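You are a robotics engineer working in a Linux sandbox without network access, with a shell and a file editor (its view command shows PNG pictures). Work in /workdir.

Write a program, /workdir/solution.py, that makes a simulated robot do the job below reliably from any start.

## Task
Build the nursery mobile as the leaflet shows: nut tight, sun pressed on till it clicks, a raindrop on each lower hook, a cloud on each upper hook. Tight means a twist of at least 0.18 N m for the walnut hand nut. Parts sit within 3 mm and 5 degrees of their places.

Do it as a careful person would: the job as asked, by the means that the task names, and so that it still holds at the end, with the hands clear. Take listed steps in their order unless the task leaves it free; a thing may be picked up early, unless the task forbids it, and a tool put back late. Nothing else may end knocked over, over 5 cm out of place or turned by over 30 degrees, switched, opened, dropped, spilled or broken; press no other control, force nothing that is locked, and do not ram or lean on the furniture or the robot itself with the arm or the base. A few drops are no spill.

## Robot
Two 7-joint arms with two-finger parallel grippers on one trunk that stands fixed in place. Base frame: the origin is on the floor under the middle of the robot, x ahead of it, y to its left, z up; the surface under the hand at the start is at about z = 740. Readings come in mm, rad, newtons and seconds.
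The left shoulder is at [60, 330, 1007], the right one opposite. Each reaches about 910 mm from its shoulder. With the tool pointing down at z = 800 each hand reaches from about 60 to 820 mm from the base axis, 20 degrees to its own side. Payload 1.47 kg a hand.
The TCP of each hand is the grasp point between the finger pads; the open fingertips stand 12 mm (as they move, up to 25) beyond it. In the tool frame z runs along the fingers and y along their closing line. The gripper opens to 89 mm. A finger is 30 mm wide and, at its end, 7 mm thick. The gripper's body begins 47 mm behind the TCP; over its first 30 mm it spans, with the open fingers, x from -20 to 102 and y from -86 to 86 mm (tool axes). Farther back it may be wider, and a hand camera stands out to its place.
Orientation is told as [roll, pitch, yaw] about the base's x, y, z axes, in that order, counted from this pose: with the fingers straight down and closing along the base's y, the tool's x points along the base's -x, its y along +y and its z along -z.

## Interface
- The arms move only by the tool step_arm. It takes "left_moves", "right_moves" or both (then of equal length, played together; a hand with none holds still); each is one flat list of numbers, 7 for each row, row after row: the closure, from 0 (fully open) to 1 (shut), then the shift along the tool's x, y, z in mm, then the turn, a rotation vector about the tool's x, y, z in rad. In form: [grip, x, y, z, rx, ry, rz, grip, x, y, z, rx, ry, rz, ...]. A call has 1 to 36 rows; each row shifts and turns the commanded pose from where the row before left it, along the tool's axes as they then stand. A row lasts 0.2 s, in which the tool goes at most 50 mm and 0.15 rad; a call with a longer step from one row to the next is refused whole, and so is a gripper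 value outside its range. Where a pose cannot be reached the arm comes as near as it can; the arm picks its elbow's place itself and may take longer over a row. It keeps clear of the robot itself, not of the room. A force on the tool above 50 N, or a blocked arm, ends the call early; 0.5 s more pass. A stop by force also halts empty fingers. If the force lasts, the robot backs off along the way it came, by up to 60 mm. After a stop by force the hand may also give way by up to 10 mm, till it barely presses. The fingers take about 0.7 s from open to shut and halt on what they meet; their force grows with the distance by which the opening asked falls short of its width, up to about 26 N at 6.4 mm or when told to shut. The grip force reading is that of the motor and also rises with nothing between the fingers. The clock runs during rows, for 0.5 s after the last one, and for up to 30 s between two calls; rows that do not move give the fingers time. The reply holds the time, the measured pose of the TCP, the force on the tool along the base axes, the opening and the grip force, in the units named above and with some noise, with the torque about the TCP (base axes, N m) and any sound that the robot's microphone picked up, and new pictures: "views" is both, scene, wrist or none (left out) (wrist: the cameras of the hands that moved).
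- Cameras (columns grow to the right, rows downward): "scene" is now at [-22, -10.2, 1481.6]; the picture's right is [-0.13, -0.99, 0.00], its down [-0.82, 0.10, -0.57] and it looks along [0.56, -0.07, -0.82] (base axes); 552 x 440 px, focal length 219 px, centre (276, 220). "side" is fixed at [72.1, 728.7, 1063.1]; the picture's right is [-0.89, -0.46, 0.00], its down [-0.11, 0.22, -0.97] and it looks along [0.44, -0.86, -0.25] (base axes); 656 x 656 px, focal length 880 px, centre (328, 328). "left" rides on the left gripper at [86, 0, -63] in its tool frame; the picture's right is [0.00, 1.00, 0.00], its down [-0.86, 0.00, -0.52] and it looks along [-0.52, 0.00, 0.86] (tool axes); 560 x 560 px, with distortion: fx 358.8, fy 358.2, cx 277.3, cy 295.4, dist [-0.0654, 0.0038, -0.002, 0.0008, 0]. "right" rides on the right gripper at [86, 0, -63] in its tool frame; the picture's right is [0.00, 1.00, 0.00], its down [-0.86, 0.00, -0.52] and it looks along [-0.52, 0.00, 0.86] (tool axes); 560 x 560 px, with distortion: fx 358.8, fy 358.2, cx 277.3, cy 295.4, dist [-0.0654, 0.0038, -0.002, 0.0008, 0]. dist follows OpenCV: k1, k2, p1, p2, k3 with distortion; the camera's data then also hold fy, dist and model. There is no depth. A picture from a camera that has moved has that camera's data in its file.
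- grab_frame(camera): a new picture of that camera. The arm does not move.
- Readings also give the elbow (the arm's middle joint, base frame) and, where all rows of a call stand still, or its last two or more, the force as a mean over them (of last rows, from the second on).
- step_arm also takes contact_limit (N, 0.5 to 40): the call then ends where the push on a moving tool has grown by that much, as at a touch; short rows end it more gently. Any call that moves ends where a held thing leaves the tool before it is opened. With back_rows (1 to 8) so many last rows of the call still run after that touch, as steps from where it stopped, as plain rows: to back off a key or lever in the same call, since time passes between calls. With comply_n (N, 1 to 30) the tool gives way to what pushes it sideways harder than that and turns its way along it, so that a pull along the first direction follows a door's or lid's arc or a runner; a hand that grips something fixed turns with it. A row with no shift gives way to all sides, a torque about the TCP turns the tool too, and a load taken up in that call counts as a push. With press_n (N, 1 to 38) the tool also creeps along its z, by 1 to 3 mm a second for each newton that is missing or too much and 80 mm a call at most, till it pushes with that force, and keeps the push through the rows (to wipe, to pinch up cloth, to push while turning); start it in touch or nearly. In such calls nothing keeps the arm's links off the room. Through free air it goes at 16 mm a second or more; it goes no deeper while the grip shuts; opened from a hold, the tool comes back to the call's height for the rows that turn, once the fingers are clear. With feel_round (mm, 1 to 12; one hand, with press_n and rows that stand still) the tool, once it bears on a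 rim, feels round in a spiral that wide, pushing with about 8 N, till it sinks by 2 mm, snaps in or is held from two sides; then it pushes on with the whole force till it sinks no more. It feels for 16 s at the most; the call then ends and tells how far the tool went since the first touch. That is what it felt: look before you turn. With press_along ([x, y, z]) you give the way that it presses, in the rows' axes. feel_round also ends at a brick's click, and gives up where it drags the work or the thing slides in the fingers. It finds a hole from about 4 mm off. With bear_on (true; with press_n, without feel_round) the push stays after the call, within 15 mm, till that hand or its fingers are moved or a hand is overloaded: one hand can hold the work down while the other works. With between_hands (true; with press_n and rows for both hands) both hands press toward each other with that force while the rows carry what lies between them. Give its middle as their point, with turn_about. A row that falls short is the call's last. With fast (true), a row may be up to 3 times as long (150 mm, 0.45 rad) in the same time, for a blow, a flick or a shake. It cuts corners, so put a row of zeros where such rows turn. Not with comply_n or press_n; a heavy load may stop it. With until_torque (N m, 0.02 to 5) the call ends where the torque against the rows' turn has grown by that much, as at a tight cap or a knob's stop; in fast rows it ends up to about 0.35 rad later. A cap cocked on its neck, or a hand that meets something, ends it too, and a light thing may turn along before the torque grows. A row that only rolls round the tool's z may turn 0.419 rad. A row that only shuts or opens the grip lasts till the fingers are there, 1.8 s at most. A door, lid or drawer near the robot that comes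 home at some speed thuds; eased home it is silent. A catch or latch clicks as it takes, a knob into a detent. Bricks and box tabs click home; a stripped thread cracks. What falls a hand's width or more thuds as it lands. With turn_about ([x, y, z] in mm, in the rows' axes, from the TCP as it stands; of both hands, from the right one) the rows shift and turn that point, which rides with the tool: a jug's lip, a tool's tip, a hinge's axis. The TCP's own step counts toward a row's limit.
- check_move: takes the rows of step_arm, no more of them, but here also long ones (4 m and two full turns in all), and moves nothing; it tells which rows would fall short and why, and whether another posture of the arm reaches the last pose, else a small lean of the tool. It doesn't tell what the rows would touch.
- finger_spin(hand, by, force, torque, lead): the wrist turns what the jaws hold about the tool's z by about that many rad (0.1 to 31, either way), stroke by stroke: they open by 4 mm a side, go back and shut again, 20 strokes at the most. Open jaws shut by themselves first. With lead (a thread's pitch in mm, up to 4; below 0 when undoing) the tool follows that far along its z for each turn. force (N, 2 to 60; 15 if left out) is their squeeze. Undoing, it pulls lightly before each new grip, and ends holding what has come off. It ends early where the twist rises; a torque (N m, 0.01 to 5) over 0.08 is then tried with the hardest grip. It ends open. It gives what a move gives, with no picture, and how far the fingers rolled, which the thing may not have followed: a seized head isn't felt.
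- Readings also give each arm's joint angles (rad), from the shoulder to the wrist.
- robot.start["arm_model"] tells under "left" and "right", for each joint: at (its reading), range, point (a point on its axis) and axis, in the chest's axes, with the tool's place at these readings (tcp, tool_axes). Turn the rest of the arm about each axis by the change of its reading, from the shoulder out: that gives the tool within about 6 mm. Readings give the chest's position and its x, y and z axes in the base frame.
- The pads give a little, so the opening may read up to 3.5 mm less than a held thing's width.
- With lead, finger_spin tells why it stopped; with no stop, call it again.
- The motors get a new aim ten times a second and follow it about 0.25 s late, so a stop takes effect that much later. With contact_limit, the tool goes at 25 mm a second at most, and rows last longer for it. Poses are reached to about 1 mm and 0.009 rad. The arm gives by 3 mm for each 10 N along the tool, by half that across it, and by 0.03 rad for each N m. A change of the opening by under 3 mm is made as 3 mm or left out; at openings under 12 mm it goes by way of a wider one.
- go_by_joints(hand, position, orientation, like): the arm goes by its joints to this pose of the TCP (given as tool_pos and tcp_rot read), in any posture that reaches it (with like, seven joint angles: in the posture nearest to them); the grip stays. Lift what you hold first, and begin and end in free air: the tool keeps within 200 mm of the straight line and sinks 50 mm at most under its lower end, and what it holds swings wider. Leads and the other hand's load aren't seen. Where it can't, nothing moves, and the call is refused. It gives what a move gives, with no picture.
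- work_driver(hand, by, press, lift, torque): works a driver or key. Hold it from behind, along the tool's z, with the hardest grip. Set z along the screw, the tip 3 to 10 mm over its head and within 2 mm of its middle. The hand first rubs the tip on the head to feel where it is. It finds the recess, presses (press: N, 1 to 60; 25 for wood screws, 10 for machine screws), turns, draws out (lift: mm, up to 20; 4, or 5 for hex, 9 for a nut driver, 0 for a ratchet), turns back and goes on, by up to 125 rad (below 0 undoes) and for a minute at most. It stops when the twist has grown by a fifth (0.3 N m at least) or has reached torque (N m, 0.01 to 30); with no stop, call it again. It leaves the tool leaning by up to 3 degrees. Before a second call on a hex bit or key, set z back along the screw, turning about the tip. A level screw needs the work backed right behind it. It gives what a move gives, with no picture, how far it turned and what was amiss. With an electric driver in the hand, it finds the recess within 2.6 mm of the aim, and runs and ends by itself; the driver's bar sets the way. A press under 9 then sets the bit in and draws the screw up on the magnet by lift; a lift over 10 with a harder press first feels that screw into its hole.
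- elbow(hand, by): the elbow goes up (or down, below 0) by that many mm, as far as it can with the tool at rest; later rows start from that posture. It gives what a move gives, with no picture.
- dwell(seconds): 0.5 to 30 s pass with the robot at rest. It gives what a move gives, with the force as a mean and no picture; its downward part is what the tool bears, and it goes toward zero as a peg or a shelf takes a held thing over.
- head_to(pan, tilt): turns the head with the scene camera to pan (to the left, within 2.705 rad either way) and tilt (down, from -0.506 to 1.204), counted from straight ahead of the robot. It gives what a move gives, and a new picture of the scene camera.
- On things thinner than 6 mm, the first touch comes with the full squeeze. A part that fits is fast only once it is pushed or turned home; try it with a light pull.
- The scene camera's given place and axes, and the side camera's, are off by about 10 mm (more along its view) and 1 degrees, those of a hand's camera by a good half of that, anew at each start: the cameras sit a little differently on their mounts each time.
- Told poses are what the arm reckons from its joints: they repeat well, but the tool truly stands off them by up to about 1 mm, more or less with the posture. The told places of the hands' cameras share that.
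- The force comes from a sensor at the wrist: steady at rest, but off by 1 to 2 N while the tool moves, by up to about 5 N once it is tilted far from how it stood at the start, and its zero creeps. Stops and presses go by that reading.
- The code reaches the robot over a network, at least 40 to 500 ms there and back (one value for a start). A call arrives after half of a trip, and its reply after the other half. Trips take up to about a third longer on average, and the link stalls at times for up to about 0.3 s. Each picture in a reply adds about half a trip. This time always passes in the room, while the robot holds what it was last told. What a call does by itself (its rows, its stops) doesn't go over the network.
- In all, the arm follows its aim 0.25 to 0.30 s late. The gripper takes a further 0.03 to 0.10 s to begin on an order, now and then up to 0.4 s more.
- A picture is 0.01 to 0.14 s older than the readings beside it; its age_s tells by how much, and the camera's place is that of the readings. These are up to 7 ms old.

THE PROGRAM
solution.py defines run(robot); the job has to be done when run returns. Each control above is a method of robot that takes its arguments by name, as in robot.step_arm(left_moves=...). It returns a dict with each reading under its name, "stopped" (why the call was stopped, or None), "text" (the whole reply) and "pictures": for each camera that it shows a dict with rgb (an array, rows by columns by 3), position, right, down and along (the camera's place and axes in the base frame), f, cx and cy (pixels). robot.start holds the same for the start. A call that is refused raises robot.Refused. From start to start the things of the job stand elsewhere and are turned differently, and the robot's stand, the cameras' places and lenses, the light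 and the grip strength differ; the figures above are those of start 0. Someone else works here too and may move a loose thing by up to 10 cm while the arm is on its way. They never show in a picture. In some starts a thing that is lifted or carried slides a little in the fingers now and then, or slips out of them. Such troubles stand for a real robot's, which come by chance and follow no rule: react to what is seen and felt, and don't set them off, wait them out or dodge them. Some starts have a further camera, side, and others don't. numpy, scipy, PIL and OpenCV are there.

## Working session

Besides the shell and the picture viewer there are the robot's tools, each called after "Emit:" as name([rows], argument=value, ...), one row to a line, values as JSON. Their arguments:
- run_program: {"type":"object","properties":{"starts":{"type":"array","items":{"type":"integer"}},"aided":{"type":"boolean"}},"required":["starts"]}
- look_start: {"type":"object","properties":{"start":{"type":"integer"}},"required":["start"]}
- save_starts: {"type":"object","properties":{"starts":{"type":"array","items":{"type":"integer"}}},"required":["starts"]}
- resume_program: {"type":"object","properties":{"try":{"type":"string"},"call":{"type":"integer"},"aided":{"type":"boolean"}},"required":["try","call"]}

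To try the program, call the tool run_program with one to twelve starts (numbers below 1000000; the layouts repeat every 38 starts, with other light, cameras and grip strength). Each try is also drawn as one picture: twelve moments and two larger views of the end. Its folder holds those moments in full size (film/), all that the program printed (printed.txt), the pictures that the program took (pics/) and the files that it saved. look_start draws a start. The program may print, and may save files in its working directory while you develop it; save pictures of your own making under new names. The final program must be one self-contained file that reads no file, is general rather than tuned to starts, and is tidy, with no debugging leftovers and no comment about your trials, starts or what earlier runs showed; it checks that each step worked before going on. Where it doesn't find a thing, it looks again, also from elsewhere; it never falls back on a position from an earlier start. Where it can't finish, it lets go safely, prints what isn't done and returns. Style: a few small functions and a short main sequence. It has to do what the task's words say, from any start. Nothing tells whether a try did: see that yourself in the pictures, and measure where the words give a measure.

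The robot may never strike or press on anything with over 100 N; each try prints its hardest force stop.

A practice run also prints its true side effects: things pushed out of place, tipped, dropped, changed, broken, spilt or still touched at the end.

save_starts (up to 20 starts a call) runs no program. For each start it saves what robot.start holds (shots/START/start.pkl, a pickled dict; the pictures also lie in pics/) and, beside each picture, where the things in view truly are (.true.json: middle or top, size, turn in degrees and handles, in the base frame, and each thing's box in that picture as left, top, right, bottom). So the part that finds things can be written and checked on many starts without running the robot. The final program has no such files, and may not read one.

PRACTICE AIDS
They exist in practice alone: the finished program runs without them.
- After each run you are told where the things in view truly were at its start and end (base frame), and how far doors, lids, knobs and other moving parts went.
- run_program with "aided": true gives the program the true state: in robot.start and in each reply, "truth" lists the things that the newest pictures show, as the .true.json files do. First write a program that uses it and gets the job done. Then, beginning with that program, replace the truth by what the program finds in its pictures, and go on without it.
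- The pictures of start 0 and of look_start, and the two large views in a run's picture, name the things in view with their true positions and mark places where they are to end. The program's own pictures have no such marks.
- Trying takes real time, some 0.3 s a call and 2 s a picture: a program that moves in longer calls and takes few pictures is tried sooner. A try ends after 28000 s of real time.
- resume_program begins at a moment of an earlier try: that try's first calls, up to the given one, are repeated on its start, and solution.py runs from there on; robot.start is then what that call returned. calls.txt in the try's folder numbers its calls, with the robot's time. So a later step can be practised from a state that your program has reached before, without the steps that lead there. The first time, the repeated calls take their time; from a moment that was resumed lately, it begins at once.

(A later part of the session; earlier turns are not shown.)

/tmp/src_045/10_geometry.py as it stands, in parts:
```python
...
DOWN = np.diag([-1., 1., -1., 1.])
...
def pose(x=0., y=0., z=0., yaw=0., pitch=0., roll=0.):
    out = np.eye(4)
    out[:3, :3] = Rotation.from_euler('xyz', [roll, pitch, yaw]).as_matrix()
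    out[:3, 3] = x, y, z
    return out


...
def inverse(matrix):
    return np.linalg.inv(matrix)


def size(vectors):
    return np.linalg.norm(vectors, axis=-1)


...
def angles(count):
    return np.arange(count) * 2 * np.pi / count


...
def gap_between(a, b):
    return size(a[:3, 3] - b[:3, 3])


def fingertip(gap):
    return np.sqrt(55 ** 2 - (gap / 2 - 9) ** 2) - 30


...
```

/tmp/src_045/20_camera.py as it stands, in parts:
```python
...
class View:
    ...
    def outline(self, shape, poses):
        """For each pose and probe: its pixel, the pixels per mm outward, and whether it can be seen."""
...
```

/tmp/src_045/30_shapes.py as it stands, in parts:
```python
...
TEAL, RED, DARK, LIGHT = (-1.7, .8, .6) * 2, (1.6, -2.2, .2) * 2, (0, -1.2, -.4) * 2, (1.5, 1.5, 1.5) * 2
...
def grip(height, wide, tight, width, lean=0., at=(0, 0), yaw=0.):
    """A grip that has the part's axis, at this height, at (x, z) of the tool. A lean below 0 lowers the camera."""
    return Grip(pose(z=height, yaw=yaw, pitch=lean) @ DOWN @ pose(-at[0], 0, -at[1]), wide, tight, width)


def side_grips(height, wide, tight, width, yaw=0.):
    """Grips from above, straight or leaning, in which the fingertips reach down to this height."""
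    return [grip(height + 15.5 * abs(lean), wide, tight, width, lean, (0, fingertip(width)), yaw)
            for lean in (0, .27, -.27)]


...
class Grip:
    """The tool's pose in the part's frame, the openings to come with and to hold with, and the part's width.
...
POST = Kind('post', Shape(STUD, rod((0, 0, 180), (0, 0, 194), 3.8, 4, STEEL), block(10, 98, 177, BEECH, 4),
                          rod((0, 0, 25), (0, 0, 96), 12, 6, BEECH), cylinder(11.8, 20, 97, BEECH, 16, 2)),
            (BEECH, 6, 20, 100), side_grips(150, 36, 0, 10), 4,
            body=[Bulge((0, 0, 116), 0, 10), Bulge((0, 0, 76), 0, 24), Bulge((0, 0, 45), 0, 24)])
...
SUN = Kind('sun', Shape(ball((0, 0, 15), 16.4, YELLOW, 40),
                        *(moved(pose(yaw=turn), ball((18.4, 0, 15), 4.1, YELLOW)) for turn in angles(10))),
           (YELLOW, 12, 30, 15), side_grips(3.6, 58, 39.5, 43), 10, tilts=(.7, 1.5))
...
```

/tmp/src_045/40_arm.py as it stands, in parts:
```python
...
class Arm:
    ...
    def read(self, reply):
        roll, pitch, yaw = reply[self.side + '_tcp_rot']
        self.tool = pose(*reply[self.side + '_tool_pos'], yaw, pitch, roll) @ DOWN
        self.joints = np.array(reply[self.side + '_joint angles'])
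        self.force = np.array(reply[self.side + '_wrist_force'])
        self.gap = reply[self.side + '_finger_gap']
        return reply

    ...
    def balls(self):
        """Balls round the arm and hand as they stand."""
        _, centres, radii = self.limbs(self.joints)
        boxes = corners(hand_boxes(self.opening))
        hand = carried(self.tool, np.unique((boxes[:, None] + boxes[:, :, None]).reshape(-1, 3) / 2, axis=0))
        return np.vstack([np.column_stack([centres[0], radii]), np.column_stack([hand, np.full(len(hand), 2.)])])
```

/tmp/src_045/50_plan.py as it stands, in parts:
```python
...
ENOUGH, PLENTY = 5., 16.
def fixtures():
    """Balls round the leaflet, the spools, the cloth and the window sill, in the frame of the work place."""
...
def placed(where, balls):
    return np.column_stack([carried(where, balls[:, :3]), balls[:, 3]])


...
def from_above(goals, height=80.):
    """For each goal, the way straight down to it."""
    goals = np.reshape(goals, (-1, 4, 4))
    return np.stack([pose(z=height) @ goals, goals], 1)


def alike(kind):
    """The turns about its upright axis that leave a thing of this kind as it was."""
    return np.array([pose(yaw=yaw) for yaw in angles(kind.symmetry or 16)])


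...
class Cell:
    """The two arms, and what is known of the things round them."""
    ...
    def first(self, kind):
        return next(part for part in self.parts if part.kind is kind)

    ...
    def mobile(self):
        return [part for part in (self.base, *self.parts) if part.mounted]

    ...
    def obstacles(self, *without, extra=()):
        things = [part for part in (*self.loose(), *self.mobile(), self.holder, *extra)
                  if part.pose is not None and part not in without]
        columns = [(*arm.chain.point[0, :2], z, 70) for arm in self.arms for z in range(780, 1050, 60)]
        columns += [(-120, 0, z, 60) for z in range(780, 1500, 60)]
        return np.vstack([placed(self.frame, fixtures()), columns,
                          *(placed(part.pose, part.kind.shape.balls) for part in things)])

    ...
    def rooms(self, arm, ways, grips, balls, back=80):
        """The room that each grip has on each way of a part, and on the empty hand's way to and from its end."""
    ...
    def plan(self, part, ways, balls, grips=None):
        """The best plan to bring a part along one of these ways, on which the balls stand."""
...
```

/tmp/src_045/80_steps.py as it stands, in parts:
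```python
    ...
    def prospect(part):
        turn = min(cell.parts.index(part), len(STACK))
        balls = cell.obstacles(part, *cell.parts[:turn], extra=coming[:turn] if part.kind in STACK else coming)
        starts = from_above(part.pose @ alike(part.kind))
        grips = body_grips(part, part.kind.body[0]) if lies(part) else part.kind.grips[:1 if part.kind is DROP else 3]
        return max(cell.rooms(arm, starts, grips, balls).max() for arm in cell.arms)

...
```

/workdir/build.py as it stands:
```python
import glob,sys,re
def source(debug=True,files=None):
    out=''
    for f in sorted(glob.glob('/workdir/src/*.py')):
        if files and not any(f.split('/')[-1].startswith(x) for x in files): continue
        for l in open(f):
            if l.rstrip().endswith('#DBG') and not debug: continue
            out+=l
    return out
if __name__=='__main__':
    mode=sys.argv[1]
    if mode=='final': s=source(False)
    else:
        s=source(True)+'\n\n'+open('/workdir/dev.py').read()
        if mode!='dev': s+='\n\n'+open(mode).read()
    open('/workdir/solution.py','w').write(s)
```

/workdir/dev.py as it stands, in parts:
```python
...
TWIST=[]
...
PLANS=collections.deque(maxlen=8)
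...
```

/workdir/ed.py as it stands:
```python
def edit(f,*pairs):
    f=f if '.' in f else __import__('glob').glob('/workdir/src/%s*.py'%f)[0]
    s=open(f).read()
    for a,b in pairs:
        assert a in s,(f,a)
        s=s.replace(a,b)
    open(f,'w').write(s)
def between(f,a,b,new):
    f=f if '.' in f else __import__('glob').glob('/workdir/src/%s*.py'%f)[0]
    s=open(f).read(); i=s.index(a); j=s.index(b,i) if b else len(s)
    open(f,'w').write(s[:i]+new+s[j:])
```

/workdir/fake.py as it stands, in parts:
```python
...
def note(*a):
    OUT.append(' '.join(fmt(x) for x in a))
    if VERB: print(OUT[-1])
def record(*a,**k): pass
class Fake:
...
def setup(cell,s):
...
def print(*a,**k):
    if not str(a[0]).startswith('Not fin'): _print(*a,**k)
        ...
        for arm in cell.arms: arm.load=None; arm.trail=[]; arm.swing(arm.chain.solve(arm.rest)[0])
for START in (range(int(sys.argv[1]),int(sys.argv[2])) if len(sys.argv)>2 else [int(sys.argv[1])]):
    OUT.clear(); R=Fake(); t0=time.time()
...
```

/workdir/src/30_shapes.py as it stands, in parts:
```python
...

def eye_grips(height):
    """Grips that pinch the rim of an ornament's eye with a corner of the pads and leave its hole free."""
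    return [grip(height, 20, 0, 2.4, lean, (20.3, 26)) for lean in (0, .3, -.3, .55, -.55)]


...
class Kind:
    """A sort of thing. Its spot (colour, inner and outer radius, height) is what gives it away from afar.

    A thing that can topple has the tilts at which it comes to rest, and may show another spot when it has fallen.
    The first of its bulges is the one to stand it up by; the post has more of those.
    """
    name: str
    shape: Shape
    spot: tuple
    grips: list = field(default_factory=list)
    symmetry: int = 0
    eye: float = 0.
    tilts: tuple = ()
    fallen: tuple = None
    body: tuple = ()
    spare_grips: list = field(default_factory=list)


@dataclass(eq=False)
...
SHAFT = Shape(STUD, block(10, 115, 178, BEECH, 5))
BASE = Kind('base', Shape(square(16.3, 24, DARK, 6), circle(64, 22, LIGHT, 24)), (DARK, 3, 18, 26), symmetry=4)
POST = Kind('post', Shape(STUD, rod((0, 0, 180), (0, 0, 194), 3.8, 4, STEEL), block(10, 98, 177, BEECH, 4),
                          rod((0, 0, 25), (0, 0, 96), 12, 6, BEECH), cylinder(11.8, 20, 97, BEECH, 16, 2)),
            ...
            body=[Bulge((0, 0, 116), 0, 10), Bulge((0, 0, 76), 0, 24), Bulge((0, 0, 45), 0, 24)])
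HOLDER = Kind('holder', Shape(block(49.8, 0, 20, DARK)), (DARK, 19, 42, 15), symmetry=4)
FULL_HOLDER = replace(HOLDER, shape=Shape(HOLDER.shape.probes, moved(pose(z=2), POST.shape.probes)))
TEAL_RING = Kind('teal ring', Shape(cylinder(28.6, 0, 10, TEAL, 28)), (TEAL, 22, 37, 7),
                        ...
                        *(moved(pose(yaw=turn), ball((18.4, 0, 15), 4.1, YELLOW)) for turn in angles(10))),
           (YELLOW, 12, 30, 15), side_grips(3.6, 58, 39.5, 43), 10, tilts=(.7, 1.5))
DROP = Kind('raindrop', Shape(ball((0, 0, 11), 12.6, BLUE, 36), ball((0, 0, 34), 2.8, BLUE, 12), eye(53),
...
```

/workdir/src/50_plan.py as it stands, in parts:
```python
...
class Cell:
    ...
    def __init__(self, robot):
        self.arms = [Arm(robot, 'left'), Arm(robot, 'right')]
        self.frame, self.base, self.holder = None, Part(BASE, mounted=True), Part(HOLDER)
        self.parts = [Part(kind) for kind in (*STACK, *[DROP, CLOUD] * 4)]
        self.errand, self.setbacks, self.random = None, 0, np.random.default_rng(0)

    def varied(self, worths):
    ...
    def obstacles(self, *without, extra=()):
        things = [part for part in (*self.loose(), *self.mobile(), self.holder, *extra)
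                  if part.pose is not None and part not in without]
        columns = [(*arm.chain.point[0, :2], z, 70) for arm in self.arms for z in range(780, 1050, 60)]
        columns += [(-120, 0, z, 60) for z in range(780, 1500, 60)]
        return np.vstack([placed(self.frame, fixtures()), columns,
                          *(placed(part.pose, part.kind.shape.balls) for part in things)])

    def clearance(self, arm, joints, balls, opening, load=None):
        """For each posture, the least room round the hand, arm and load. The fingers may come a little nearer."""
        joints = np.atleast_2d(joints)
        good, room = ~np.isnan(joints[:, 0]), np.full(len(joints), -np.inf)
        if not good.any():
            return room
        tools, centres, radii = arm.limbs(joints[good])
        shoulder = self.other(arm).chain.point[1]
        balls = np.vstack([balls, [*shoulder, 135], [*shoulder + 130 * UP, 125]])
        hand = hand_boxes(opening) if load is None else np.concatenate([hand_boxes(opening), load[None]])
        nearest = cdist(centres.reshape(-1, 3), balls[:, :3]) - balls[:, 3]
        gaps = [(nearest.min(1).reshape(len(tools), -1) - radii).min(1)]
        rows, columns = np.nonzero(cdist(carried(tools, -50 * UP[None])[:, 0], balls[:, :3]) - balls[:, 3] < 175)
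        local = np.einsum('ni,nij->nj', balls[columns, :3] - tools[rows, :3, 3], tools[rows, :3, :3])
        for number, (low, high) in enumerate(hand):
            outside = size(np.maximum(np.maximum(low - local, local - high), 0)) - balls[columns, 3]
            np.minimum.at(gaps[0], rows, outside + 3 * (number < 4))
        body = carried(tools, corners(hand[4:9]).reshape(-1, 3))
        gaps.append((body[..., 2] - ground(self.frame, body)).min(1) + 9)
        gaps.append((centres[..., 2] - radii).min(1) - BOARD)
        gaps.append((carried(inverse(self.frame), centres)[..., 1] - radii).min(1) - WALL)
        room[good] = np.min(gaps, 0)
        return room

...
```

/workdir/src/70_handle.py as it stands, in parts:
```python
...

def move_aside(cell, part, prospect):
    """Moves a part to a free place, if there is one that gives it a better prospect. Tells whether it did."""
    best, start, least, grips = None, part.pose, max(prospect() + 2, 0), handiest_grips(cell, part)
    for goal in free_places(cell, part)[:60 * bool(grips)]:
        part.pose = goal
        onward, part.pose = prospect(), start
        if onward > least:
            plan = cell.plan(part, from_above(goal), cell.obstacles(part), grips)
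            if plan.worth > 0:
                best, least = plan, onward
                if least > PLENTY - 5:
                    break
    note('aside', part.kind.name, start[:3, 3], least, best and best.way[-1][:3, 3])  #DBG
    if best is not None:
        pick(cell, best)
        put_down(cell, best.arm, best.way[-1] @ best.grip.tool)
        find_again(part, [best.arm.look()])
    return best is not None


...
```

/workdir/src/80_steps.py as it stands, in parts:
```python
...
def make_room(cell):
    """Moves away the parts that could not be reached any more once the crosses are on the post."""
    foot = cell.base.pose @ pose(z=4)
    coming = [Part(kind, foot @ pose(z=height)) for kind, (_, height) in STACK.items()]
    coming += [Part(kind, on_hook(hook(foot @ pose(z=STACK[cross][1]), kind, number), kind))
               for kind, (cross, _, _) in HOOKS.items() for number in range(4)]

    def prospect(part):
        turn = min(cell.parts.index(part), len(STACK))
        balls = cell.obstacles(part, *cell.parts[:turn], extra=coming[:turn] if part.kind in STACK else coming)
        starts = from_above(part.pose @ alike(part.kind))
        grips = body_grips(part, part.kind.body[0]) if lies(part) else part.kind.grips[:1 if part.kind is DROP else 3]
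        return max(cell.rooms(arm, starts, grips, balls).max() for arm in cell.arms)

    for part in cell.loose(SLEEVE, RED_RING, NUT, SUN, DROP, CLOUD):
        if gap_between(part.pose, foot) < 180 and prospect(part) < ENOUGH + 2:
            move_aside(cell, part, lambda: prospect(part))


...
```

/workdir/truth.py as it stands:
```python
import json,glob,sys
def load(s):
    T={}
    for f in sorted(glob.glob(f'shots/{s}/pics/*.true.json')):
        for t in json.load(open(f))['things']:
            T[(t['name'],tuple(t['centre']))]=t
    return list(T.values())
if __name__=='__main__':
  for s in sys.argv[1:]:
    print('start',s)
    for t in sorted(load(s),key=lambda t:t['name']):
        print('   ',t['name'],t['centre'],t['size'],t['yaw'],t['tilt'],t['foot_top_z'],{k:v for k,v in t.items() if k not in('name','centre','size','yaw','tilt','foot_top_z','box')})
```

View /tmp/a.png

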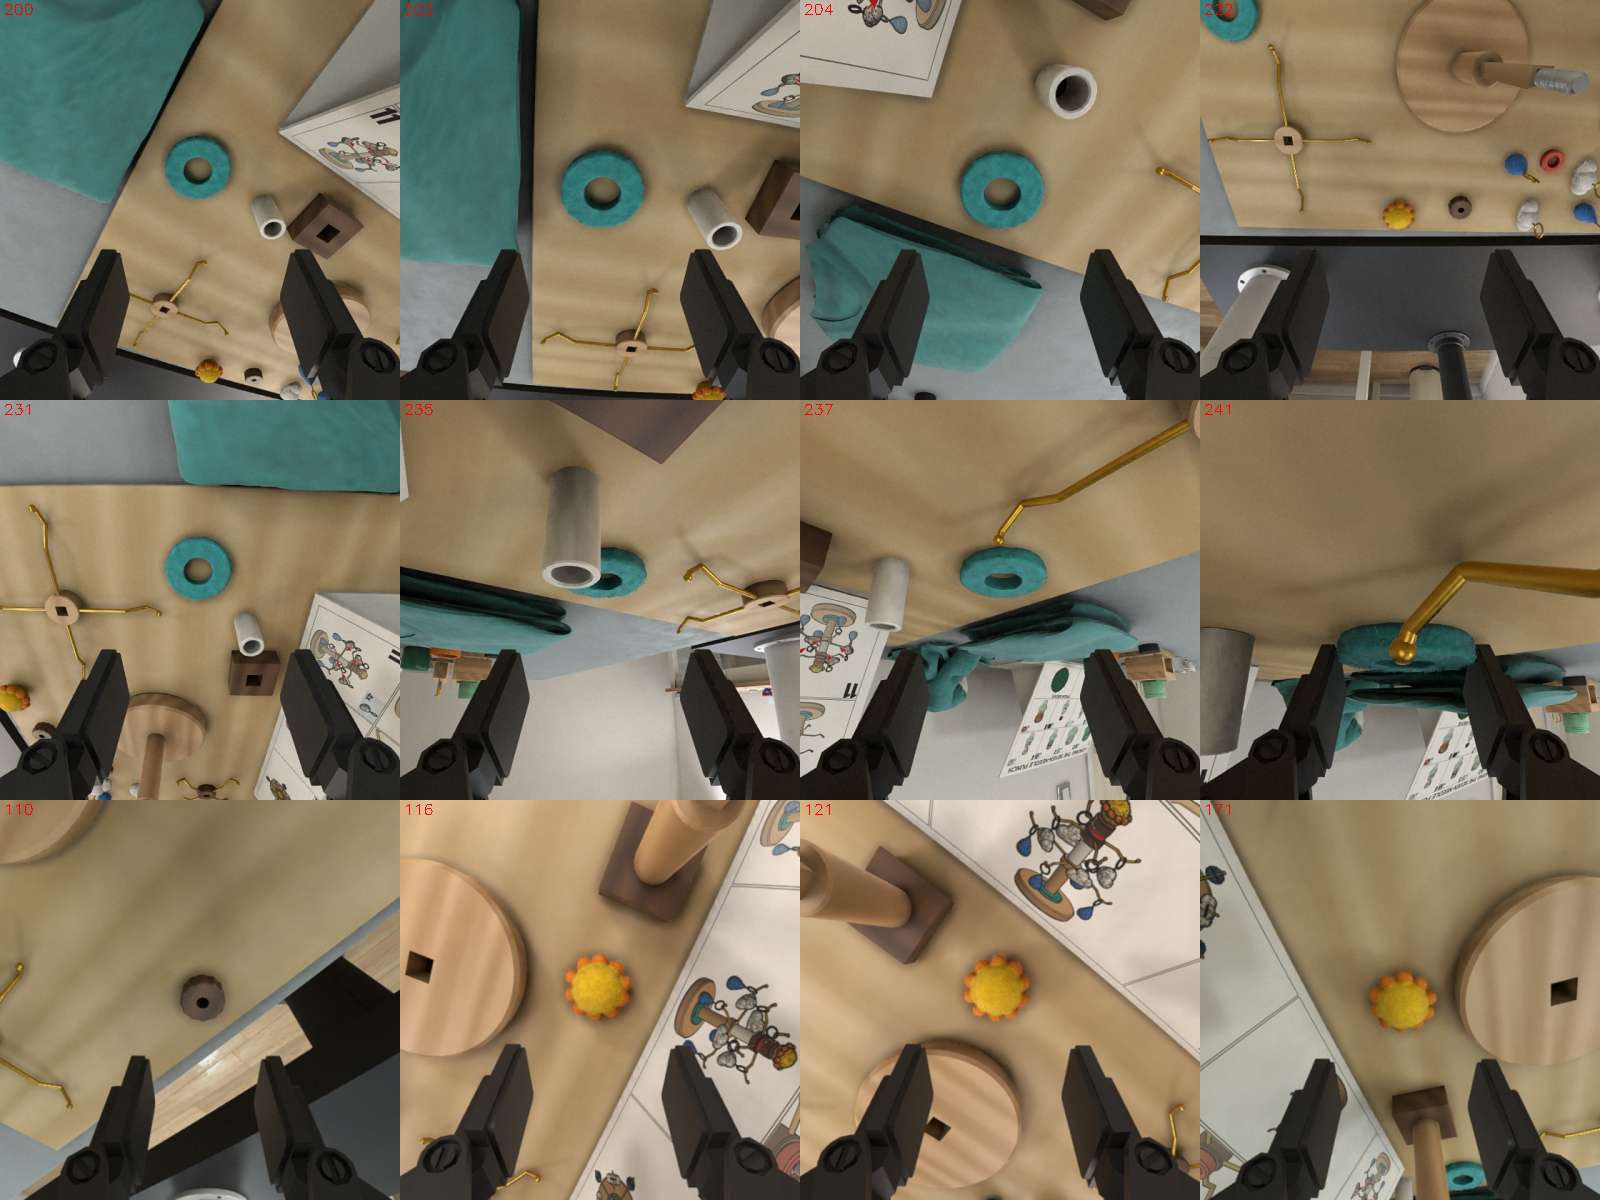

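```bash
cd /workdir; python - <<'E'
from ed import *
edit('30',('''    The first of its bulges is the one to stand it up by; the post has more of those.
''','''    The first of its bulges is the one to stand it up by; the post has more of those.
    A broad thing has a filling of balls, which keeps the fingers from between the points of its outline.
'''),('''    spare_grips: list = field(default_factory=list)
''','''    spare_grips: list = field(default_factory=list)
    filling: list = field(default_factory=list)
'''),('''(DARK, 3, 18, 26), symmetry=4)
''','''(DARK, 3, 18, 26), symmetry=4,
            filling=[(radius * np.cos(turn), radius * np.sin(turn), 16, 8) for radius in (40, 56) for turn in angles(40)])
'''),('''(DARK, 19, 42, 15), symmetry=4)
''','''(DARK, 19, 42, 15), symmetry=4,
              filling=[(x, y, 16, 4) for x in range(-21, 22, 7) for y in range(-21, 22, 7)])
'''))
edit('50',('''        return np.vstack([placed(self.frame, fixtures()), columns,
                          *(placed(part.pose, part.kind.shape.balls) for part in things)])
''','''        bodies = [placed(part.pose, np.vstack([part.kind.shape.balls, *part.kind.filling])) for part in things]
        return np.vstack([placed(self.frame, fixtures()), columns, *bodies])
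'''),('''            outside = size(np.maximum(np.maximum(low - local, local - high), 0)) - balls[columns, 3]
            np.minimum.at(gaps[0], rows, outside + 3 * (number < 4))
''','''            outside = size(np.maximum(np.maximum(low - local, local - high), 0))
            np.minimum.at(gaps[0], rows, outside - balls[columns, 3] + np.where(outside, 3 * (number < 4), -1))
'''),('''        self.errand, self.setbacks, self.random = None, 0, np.random.default_rng(0)
''','''        self.errand, self.setbacks, self.shifts, self.random = None, 0, [], np.random.default_rng(0)
'''))
edit('80',('''    """Moves away the parts that could not be reached any more once the crosses are on the post."""
''','''    """Moves away the parts that would be out of reach under the crosses. At each stage a part gets two tries."""
'''),('''        if gap_between(part.pose, foot) < 180 and prospect(part) < ENOUGH + 2:
''','''        shift = part, len(cell.mobile())
        if cell.shifts.count(shift) < 2 and gap_between(part.pose, foot) < 180 and prospect(part) < ENOUGH + 2:
            cell.shifts.append(shift)
'''))
E
awk 'length>120 && !/#DBG/ {print FILENAME": "FNR}' src/*.py; export OMP_NUM_THREADS=1; for l in 25 28; do (V=1 timeout 500 python fake.py $l | grep -E "===|aside|pick|TROUBLE|calls" | grep -B1 -A1 "sun\|calls" | cut -c1-200 > /tmp/c$l.txt &) ; done; sleep 35; cat /tmp/c25.txt; echo; cat /tmp/c28.txt
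```

```text
src/30_shapes.py: 158

pick nut left [403. 61. 747.] worth 15.18 grip 0
aside sun [623. 67. 747.] 15.41 [328.6 -13.7 747. ]
pick sun right [623. 67. 747.] worth 15.17 grip 1
=== stack post
--
=== tighten
=== stack sun
pick sun left [328.6 -13.7 747. ] worth 14.95 grip 0
=== press_sun
=== hang raindrop 0
--
=== END cpu 20
28 calls 334 picks 18 low [9.16, 13.18, 14.17, 14.3] 20s []
```

```bash
cd /workdir; sleep 10; cat /tmp/c25.txt; sed -n 112,122p runs/049_start180/calls.txt | tr '\n' ';'; sed -n 94,108p runs/049_start180/calls.txt | tr '\n' ';'
```

```text
=== make_room
aside sun [581. 148. 747.] 0 None
aside raindrop [358. 66. 747.] 14.99 [279.3 66.3 747. ]
--
=== make_room
aside sun [581. 148. 747.] 0 None
=== stack large cross
--
=== tighten
=== stack sun
aside sun [581. 148. 747.] 0 None
aside cloud [432. -66. 747.] 0 None
aside raindrop [281.5 156.3 747. ] 0 None
pick sun right [581. 148. 747.] worth -2.40 grip 0
TROUBLE stack sun there is no room to take the sun
=== END cpu 35
25 calls 193 picks 11 low [-2.4, 14.61, 14.63, 14.69] 35s ['TROUBLE stack sun there is no room to take the sun']
112 207.7 s step_arm;113 209.1 s go_by_joints;114 209.9 s step_arm;115 211.8 s go_by_joints;116 212.6 s step_arm;117 213.9 s go_by_joints;118 214.8 s step_arm;119 234.5 s go_by_joints;120 237.1 s go_by_joints;121 238.7 s step_arm;122 240.8 s go_by_joints;94 176.7 s go_by_joints;95 179.2 s go_by_joints;96 180.9 s go_by_joints;97 181.7 s step_arm;98 184.5 s step_arm;99 186.1 s step_arm;100 187.4 s step_arm;101 189.9 s step_arm;102 191.9 s go_by_joints;103 192.7 s step_arm;104 194.1 s go_by_joints;105 194.9 s step_arm;106 197.3 s go_by_joints;107 198.9 s step_arm;108 201.1 s go_by_joints;
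```

```bash
cd /workdir; for d in runs/*_start25 runs/*_start63; do echo $d; grep -h -i "sun\|TROUBLE" $d/notes.txt 2>/dev/null| head -14 | cut -c1-170; done; sed -n 76,97p src/30_shapes.py; python - <<'E'
from truth import load
import numpy as np
for s in range(38):
    T=load(s); b=np.array([t for t in T if t['name']=='mobile post'][0]['centre'][:2])-[118,107]
    print(s,(np.array([t for t in T if 'sun' in t['name']][0]['centre'][:2])-b).astype(int).tolist(),end='; ')
E
```

```text
runs/033_start25
68 108s identify sun 0.74 TRUE e[ 0.1 -0.2 -3.8] yaw -6 tilt 16/0
78 127s    sun ('[580.5 143.7 743.8]', 'TRUE e[ 0.1 -0.2 -3.8] yaw -6 tilt 16/0')
98 168s    sun ('[580.5 143.7 743.8]', 'TRUE e[ 0.1 -0.2 -3.8] yaw -6 tilt 16/0')
120 207s    sun ('[580.5 143.7 743.8]', 'TRUE e[ 0.1 -0.2 -3.8] yaw -6 tilt 16/0')
120 207s aside sun [580.5 143.7 743.8] 15.64 [280.8 156. 747. ]
120 207s pick sun left [580.5 143.7 743.8] worth 12.99 grip 1
123 215s TROUBLE the left arm fell short: None
142 244s gone sun [580.5 143.7 743.8]
142 244s identify sun 0.70 TRUE e[ 0.1 -0.3 -0.1] yaw 0 tilt 0/0
144 257s    sun ('[549.1 101.7 746.9]', 'TRUE e[ 0.1 -0.3 -0.1] yaw 0 tilt 0/0')
166 302s    sun ('[549.1 101.7 746.9]', 'TRUE e[ 0.1 -0.3 -0.1] yaw 0 tilt 0/0')
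186 339s    sun ('[549.1 101.7 746.9]', 'TRUE e[ 0.1 -0.3 -0.1] yaw 0 tilt 0/0')
186 339s aside sun [549.1 101.7 746.9] 15.11 [585.3 359.4 747. ]
186 339s pick sun left [549.1 101.7 746.9] worth 14.41 grip 1
runs/*_start63


def fingers(gap):
    """The edges of both fingers that the hand camera sees against the room."""
    lines = [((15.6, 2.8, -1.8), (15.6, 6.2, -1.8), 3), ((15.6, 6.9, -3.5), (15.6, 6.9, -14 if gap > 30 else -10), 5),
             ((-10, 0, -.7), (11, 0, -.7), 6), ((-14.8, 0, -33), (-14.8, 0, -7), 8)]
    if gap < 50:
        lines.append(((7.9, 13.8, -15), (7.9, 13.8, -29), 5))
    shift, mirror = np.array([0, gap / 2, np.sqrt(55.45 ** 2 - (gap / 2 - 8.96) ** 2) - 30.45]), np.array([1, -1, 1])
    return Shape(*(edge(b + shift, a + shift, count, DARK) for a, b, count in lines),
                 *(edge((a + shift) * mirror, (b + shift) * mirror, count, DARK) for a, b, count in lines))


def grip(height, wide, tight, width, lean=0., at=(0, 0), yaw=0.):
    """A grip that has the part's axis, at this height, at (x, z) of the tool. A lean below 0 lowers the camera."""
    return Grip(pose(z=height, yaw=yaw, pitch=lean) @ DOWN @ pose(-at[0], 0, -at[1]), wide, tight, width)


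def side_grips(height, wide, tight, width, yaw=0.):
    """Grips from above, straight or leaning, in which the fingertips reach down to this height."""
    return [grip(height + 15.5 * abs(lean), wide, tight, width, lean, (0, fingertip(width)), yaw)
            for lean in (0, .27, -.27)]
0 [127, -113]; 1 [127, -113]; 2 [127, -113]; 3 [104, -29]; 4 [127, -113]; 5 [127, -113]; 6 [127, -113]; 7 [103, -102]; 8 [114, -93]; 9 [127, -113]; 10 [127, -113]; 11 [127, -113]; 12 [113, 24]; 13 [127, -113]; 14 [127, -113]; 15 [104, -57]; 16 [127, -113]; 17 [102, 22]; 18 [113, 42]; 19 [127, -113]; 20 [118, 9]; 21 [127, -113]; 22 [127, -113]; 23 [102, -109]; 24 [114, -14]; 25 [121, 56]; 26 [113, -15]; 27 [114, -43]; 28 [113, 25]; 29 [109, -10]; 30 [118, 5]; 31 [127, -113]; 32 [114, -28]; 33 [127, -113]; 34 [127, -113]; 35 [102, -105]; 36 [119, -83]; 37 [127, -113]; 
```

```bash
cd /workdir; cat > t39.py <<'E'
import sys,os
exec(open('fake.py').read().split('for START in')[0])
np.set_printoptions(precision=1,suppress=True,linewidth=200)
R=Fake(); START=25; cell=Cell(R); setup(cell,25)
sun=cell.first(SUN); post=cell.first(POST)
for stage in (1,2):
    if stage==2: post.pose=cell.base.pose@pose(z=4); post.mounted=True
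    balls=cell.obstacles(sun); starts=from_above(sun.pose@alike(SUN))
    for wide in (58,52):
      for roll in (0,.12,.2,.3):
        for aside in (0,8):
            out=[]
            for lean in (0,.27,-.27,.5,-.5):
                G=[]
                for sr in (1,-1):
                  for sa in (1,-1):
                    g=grip(3.6+15.5*abs(lean)+30*roll,wide,39.5,43,lean,(sa*aside,fingertip(43)))
                    c=pose(z=15)
                    G.append(replace(g,tool=c@pose(roll=sr*roll)@inverse(c)@g.tool@pose(z=0)))
                out.append(max(cell.rooms(a,starts,G,balls).max() for a in cell.arms))
            print(stage,wide,roll,aside,np.array(out))
E
export OMP_NUM_THREADS=1; python t39.py
```

```text
1 58 0 0 [-0.9 -4.3 -3.3 -0.9 -0.9]
1 58 0 8 [-0.9  2.   1.9  2.3  1. ]
1 58 0.12 0 [-0.9 -0.9  7.5  7.6  7.3]
1 58 0.12 8 [4.1 3.6 7.5 7.6 7.7]
1 58 0.2 0 [ 1.   6.3 12.5  9.  13.1]
1 58 0.2 8 [ 5.9  8.6 14.6 10.5 11.9]
1 58 0.3 0 [ 8.9 13.3 12.6 10.9 15.2]
1 58 0.3 8 [ 9.9 13.  14.7 12.1 13.4]
1 52 0 0 [-0.9 -4.3 -1.8 -0.9 -0.9]
1 52 0 8 [-0.2  4.5  4.3  4.4  1. ]
1 52 0.12 0 [-0.9  0.9 10.2  6.5  7.1]
1 52 0.12 8 [ 5.5  3.6 10.2  6.6 10.2]
1 52 0.2 0 [-0.   6.7 12.2 10.9 14.4]
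1 52 0.2 8 [ 5.6  6.7 14.7 10.9 12.8]
1 52 0.3 0 [ 8.9 11.6 12.2 10.9 14.4]
1 52 0.3 8 [ 9.2 12.5 14.7 13.2 15.3]
2 58 0 0 [-0.9 -3.2 -3.3 -1.9 -1.9]
2 58 0 8 [-0.9  3.   3.  -1.  -1. ]
2 58 0.12 0 [6.8 7.  6.8 5.6 5.6]
2 58 0.12 8 [7.  7.  6.8 7.6 7.6]
2 58 0.2 0 [11.5  8.6  8.7  6.3  5.8]
2 58 0.2 8 [15.2 14.  12.8 11.7  8.8]
2 58 0.3 0 [11.6 13.3  8.8  6.4  6.2]
2 58 0.3 8 [15.2 15.4 13.6 14.   8.2]
2 52 0 0 [ 0.2 -1.7 -1.8 -1.9 -1.9]
2 52 0 8 [ 0.5  4.5  4.3 -1.  -1. ]
2 52 0.12 0 [9.3 9.8 9.6 7.2 7.1]
2 52 0.12 8 [ 9.6  9.8  9.6 10.3 10.2]
2 52 0.2 0 [11.5  8.6  8.7  8.7  8.4]
2 52 0.2 8 [15.2 15.5 12.8 14.   8.4]
2 52 0.3 0 [11.6 11.6  8.7  7.8  4.3]
2 52 0.3 8 [15.2 15.4 13.6 14.  10.7]
```

```bash
cd /workdir; python - <<'E'
from ed import *
edit('30',('''def eye_grips(height):''','''def rolled_grips(middle, wide, tight, width):
    """Grips that lean toward one finger, with the part's middle at this height. They keep the hand off the leaflet."""
    return [Grip(pose(z=middle, roll=roll) @ DOWN @ pose(z=middle - 2 - 25 * abs(roll) - fingertip(width)),
                 wide, tight, width) for roll in (.12, -.12, .2, -.2)]


def eye_grips(height):'''),
('''side_grips(3.6, 58, 39.5, 43), 10, tilts=(.7, 1.5))''','''side_grips(3.6, 58, 39.5, 43), 10, tilts=(.7, 1.5),
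           spare_grips=rolled_grips(15, 58, 39.5, 43))'''),
('''filling=[(radius * np.cos(turn), radius * np.sin(turn), 16, 8) for radius in (40, 56) for turn in angles(40)])''',
'''filling=[(out * np.cos(turn), out * np.sin(turn), 16, 8) for out in (40, 56) for turn in angles(40)])'''))
edit('70',('''def move_aside(cell, part, prospect):''','''def move_aside(cell, part, prospect, margin=0.):'''),
('''            if plan.worth > 0:
                best, least = plan, onward''','''            if plan.worth > margin:
                best, least = plan, onward'''))
edit('80',('''            move_aside(cell, part, lambda: prospect(part))
''','''            move_aside(cell, part, lambda: prospect(part), 0 if cell.first(POST).mounted else 3)
'''),('''    """Moves away the parts that would be out of reach under the crosses. At each stage a part gets two tries."""
''','''    """Moves away the parts that would be out of reach under the crosses. At each stage a part gets two tries.

    One that is hard to get at while the post is in its holder is left for later.
    """
'''))
E
export OMP_NUM_THREADS=1;  V=1 timeout 500 python fake.py 25 | grep -E "===|aside|pick|TROUBLE|calls" | grep -B1 -A1 "sun\|calls" | cut -c1-200; cat > x/x177.py <<'E'
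STOP_AFTER=6
E
python build.py x/x177.py
```

```text
=== make_room
aside sun [581. 148. 747.] 0 None
aside raindrop [358. 66. 747.] 14.99 [279.3 66.3 747. ]
--
=== make_room
aside sun [581. 148. 747.] 15.11 [586.4 359. 747. ]
pick sun left [581. 148. 747.] worth 11.37 grip body
=== stack large cross
--
=== tighten
=== stack sun
pick sun left [586.4 359. 747. ] worth 14.16 grip 0
=== press_sun
=== hang raindrop 0
--
=== END cpu 26
25 calls 358 picks 20 low [11.37, 14.16, 14.26, 14.45] 26s []
```

Emit:
run_program(starts=[177], aided=true)

```text
start 177: the program ran to its end; ended at 389 s after 207 calls; force stops 0; side effects: none; picture: runs/050_start177/film.png
truly, at the start (base frame, mm): mobile post middle [578.0, 199.0, 852.0], turned -91.0 degrees; teal felt ring middle [566.0, 340.0, 752.0], turned -91.0 degrees; large hook cross middle [385.0, 284.0, 756.0], turned -91.0 degrees; white spacer sleeve middle [564.0, 265.0, 769.0], turned -91.0 degrees; small hook cross middle [530.0, -110.0, 756.0], turned -91.0 degrees; red spacer ring middle [281.0, -120.0, 752.0], turned 108.0 degrees; blue felt raindrop middle [408.0, -139.0, 779.0], turned 160.0 degrees; white felt cloud middle [347.0, -235.0, 767.0], turned -120.0 degrees; blue felt raindrop middle [358.0, 66.0, 779.0], turned -134.0 degrees; white felt cloud middle [413.0, -223.0, 767.0], turned 24.0 degrees; blue felt raindrop middle [398.0, -2.0, 779.0], turned 83.0 degrees; white felt cloud middle [432.0, -66.0, 774.0], turned 174.0 degrees; blue felt raindrop middle [298.0, -199.0, 779.0], turned 82.0 degrees; white felt cloud middle [497.0, -208.0, 774.0], turned -30.0 degrees; walnut hand nut middle [309.0, -48.0, 754.0], turned -64.0 degrees; yellow felt sun middle [581.0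, 148.0, 762.0], turned 86.0 degrees
truly, at the end (base frame, mm): mobile post middle [460.0, 92.0, 854.0], turned -91.0 degrees; teal felt ring middle [460.0, 92.0, 776.0], turned -160.0 degrees; large hook cross middle [385.0, 284.0, 756.0], turned -91.0 degrees; white spacer sleeve middle [564.0, 265.0, 769.0], turned -91.0 degrees; small hook cross middle [530.0, -110.0, 756.0], turned -91.0 degrees; red spacer ring middle [281.0, -120.0, 752.0], turned 108.0 degrees; blue felt raindrop middle [408.0, -139.0, 779.0], turned 160.0 degrees; white felt cloud middle [347.0, -235.0, 767.0], turned -120.0 degrees; blue felt raindrop middle [280.0, 125.0, 779.0], turned 0.0 degrees; white felt cloud middle [413.0, -223.0, 767.0], turned 24.0 degrees; blue felt raindrop middle [279.0, 37.0, 779.0], turned -180.0 degrees; white felt cloud middle [432.0, -66.0, 774.0], turned 174.0 degrees; blue felt raindrop middle [298.0, -199.0, 779.0], turned 82.0 degrees; white felt cloud middle [497.0, -208.0, 774.0], turned -30.0 degrees; walnut hand nut middle [309.0, -48.0, 754.0], turned -64.0 degrees; yellow felt sun middle [587.0, 359.0, 762.0], turned 91.0 degrees
```

```bash
cd /workdir; grep -A12 "aside sun" runs/050_start177/notes.txt | tail -14 | cut -c1-200; grep -c TROUBLE runs/050_start177/notes.txt; export OMP_NUM_THREADS=1; (timeout 560 python fake.py 0 19 > /tmp/f1.txt 2>&1 &); timeout 560 python fake.py 19 38; sleep 8; cat /tmp/f1.txt
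```

```text
89 167s aside raindrop [358.  66.5 746.6] 15.19 [280.5 126.6 747. ]
89 167s pick raindrop left [358.  66.5 746.6] worth 14.83 grip 0
93 174s   seen raindrop 0.88 [358.1 66.4 746.6] [ 0.1 -0.1 0.  0.  0.  1.4] TRUE e[ 0.1 0.4 -0.4] yaw 0 tilt 0/0
96 180s   shut 2.50 [ 0.2 -0.2 0.2] [-0.2 0. -0.1 0.  0. -0. ]
97 181s   learn 0.83 0.89 [-0.5 -0.1 -0.  0.  0. -0. ] TRUE e[ 0.7 0.7 -0.4] yaw 0 tilt 0/0
--
187 351s aside sun [581.1 148. 746.9] 15.11 [586.8 358.6 747. ]
187 351s pick sun left [581.1 148. 746.9] worth 11.06 grip body
194 361s   seen sun 0.68 [580.9 147.9 747.1] [-0.2 -0.1 0.2 0. -0.  0.9] TRUE e[-0.1 -0.1 0.1] yaw -1 tilt 0/0
197 368s STOP step_arm stopped in row 2 (left hand): the held thing left the tool; the commanded pose is now the measured one
197 368s   shut 40.30 [-0.5 0.1 0.8] [-0.1 0. -0.3 0. -0.1 -0. ]
198 368s   learn 0.67 0.76 [-0.1 0.2 0.  0.  0. -0. ] TRUE e[-0.2 -0.2 0.1] yaw -1 tilt 0/1
206 386s   seen sun 0.64 [587.2 358.4 747.3] [ 0.3 0. -0.  0.  0.  1.7] TRUE e[ 0.2 -0.6 0.3] yaw 1 tilt 0/0
207 389s === END cpu 31
0
19 calls 362 picks 20 low [9.51, 11.51, 14.08, 14.17] 21s []
20 calls 341 picks 19 low [5.63, 6.55, 10.08, 14.53] 22s []
21 calls 328 picks 18 low [9.31, 9.52, 14.23, 14.29] 20s []
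22 calls 323 picks 17 low [6.94, 9.29, 9.44, 10.59] 20s []
23 calls 324 picks 18 low [13.51, 14.28, 14.51, 14.54] 19s []
24 calls 352 picks 20 low [11.08, 11.83, 12.97, 14.42] 22s []
25 calls 358 picks 20 low [11.37, 14.16, 14.26, 14.45] 25s []
26 calls 360 picks 20 low [11.51, 13.22, 14.52, 14.53] 23s []
27 calls 327 picks 18 low [10.03, 10.28, 14.15, 14.15] 18s []
28 calls 334 picks 18 low [9.16, 13.18, 14.17, 14.3] 19s []
29 calls 343 picks 19 low [8.47, 14.33, 14.6, 14.64] 21s []
30 calls 359 picks 20 low [7.85, 8.66, 14.09, 14.17] 21s []
31 calls 332 picks 19 low [6.14, 9.65, 10.96, 13.37] 19s []
32 calls 340 picks 19 low [9.42, 14.63, 14.65, 14.72] 21s []
33 calls 337 picks 19 low [9.35, 9.52, 14.44, 14.44] 22s []
34 calls 351 picks 20 low [9.41, 9.58, 11.03, 13.61] 20s []
35 calls 315 picks 17 low [7.2, 13.04, 14.26, 14.42] 20s []
36 calls 347 picks 19 low [13.7, 13.98, 14.11, 14.36] 23s []
37 calls 385 picks 22 low [9.58, 14.65, 14.67, 14.78] 25s []
0 calls 340 picks 19 low [9.1, 9.58, 14.53, 14.75] 19s []
1 calls 328 picks 18 low [9.52, 12.08, 14.44, 14.63] 20s []
2 calls 352 picks 20 low [9.58, 14.16, 14.35, 14.45] 22s []
3 calls 337 picks 19 low [7.5, 14.49, 14.51, 14.56] 19s []
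4 calls 314 picks 17 low [9.1, 9.58, 10.93, 14.44] 15s []
5 calls 322 picks 18 low [9.19, 9.52, 11.26, 14.57] 18s []
6 calls 354 picks 20 low [9.35, 9.52, 11.25, 14.0] 21s []
7 calls 330 picks 18 low [9.19, 10.94, 13.11, 13.82] 22s []
8 calls 341 picks 19 low [9.09, 10.99, 14.71, 14.87] 18s []
9 calls 315 picks 17 low [6.01, 7.86, 9.19, 9.52] 22s []
10 calls 322 picks 18 low [6.94, 8.66, 9.44, 10.69] 18s []
11 calls 331 picks 18 low [9.44, 10.08, 13.21, 14.12] 22s []
12 calls 354 picks 20 low [9.25, 12.14, 14.25, 14.59] 19s []
13 calls 352 picks 20 low [9.44, 12.04, 13.87, 14.39] 21s []
14 calls 354 picks 20 low [9.42, 9.44, 14.34, 14.63] 25s []
15 calls 354 picks 20 low [9.68, 14.4, 14.45, 14.65] 23s []
16 calls 345 picks 19 low [9.44, 10.69, 12.68, 14.4] 24s []
17 calls 325 picks 18 low [9.26, 13.41, 14.49, 14.63] 19s []
18 calls 372 picks 21 low [9.35, 11.95, 13.34, 13.8] 24s []
```

```bash
cd /workdir; python build.py final; awk 'length>120' solution.py | wc -l; grep -c "DBG\|note(\|record(\|PLANS\|TWIST" solution.py; python -c "import solution"; cp solution.py final_051.py; diff final_049.py final_051.py | head -120
```

```text
0
0
417a418,423
> def rolled_grips(middle, wide, tight, width):
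>     """Grips that lean toward one finger, with the part's middle at this height. They keep the hand off the leaflet."""
>     return [Grip(pose(z=middle, roll=roll) @ DOWN @ pose(z=middle - 2 - 25 * abs(roll) - fingertip(width)),
>                  wide, tight, width) for roll in (.12, -.12, .2, -.2)]
> 
> 
450a457
>     A broad thing has a filling of balls, which keeps the fingers from between the points of its outline.
461a469
>     filling: list = field(default_factory=list)
473c481,482
< BASE = Kind('base', Shape(square(16.3, 24, DARK, 6), circle(64, 22, LIGHT, 24)), (DARK, 3, 18, 26), symmetry=4)
---
> BASE = Kind('base', Shape(square(16.3, 24, DARK, 6), circle(64, 22, LIGHT, 24)), (DARK, 3, 18, 26), symmetry=4,
>             filling=[(out * np.cos(turn), out * np.sin(turn), 16, 8) for out in (40, 56) for turn in angles(40)])
478c487,488
< HOLDER = Kind('holder', Shape(block(49.8, 0, 20, DARK)), (DARK, 19, 42, 15), symmetry=4)
---
> HOLDER = Kind('holder', Shape(block(49.8, 0, 20, DARK)), (DARK, 19, 42, 15), symmetry=4,
>               filling=[(x, y, 16, 4) for x in range(-21, 22, 7) for y in range(-21, 22, 7)])
496c506,507
<            (YELLOW, 12, 30, 15), side_grips(3.6, 58, 39.5, 43), 10, tilts=(.7, 1.5))
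---
>            (YELLOW, 12, 30, 15), side_grips(3.6, 58, 39.5, 43), 10, tilts=(.7, 1.5),
>            spare_grips=rolled_grips(15, 58, 39.5, 43))
826c837
<         self.errand, self.setbacks, self.random = None, 0, np.random.default_rng(0)
---
>         self.errand, self.setbacks, self.shifts, self.random = None, 0, [], np.random.default_rng(0)
855,856c866,867
<         return np.vstack([placed(self.frame, fixtures()), columns,
<                           *(placed(part.pose, part.kind.shape.balls) for part in things)])
---
>         bodies = [placed(part.pose, np.vstack([part.kind.shape.balls, *part.kind.filling])) for part in things]
>         return np.vstack([placed(self.frame, fixtures()), columns, *bodies])
873,874c884,885
<             outside = size(np.maximum(np.maximum(low - local, local - high), 0)) - balls[columns, 3]
<             np.minimum.at(gaps[0], rows, outside + 3 * (number < 4))
---
>             outside = size(np.maximum(np.maximum(low - local, local - high), 0))
>             np.minimum.at(gaps[0], rows, outside - balls[columns, 3] + np.where(outside, 3 * (number < 4), -1))
1332c1343
< def move_aside(cell, part, prospect):
---
> def move_aside(cell, part, prospect, margin=0.):
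1340c1351
<             if plan.worth > 0:
---
>             if plan.worth > margin:
1452c1463,1466
<     """Moves away the parts that could not be reached any more once the crosses are on the post."""
---
>     """Moves away the parts that would be out of reach under the crosses. At each stage a part gets two tries.
> 
>     One that is hard to get at while the post is in its holder is left for later.
>     """
1466,1467c1480,1483
<         if gap_between(part.pose, foot) < 180 and prospect(part) < ENOUGH + 2:
<             move_aside(cell, part, lambda: prospect(part))
---
>         shift = part, len(cell.mobile())
>         if cell.shifts.count(shift) < 2 and gap_between(part.pose, foot) < 180 and prospect(part) < ENOUGH + 2:
>             cell.shifts.append(shift)
>             move_aside(cell, part, lambda: prospect(part), 0 if cell.first(POST).mounted else 3)
```

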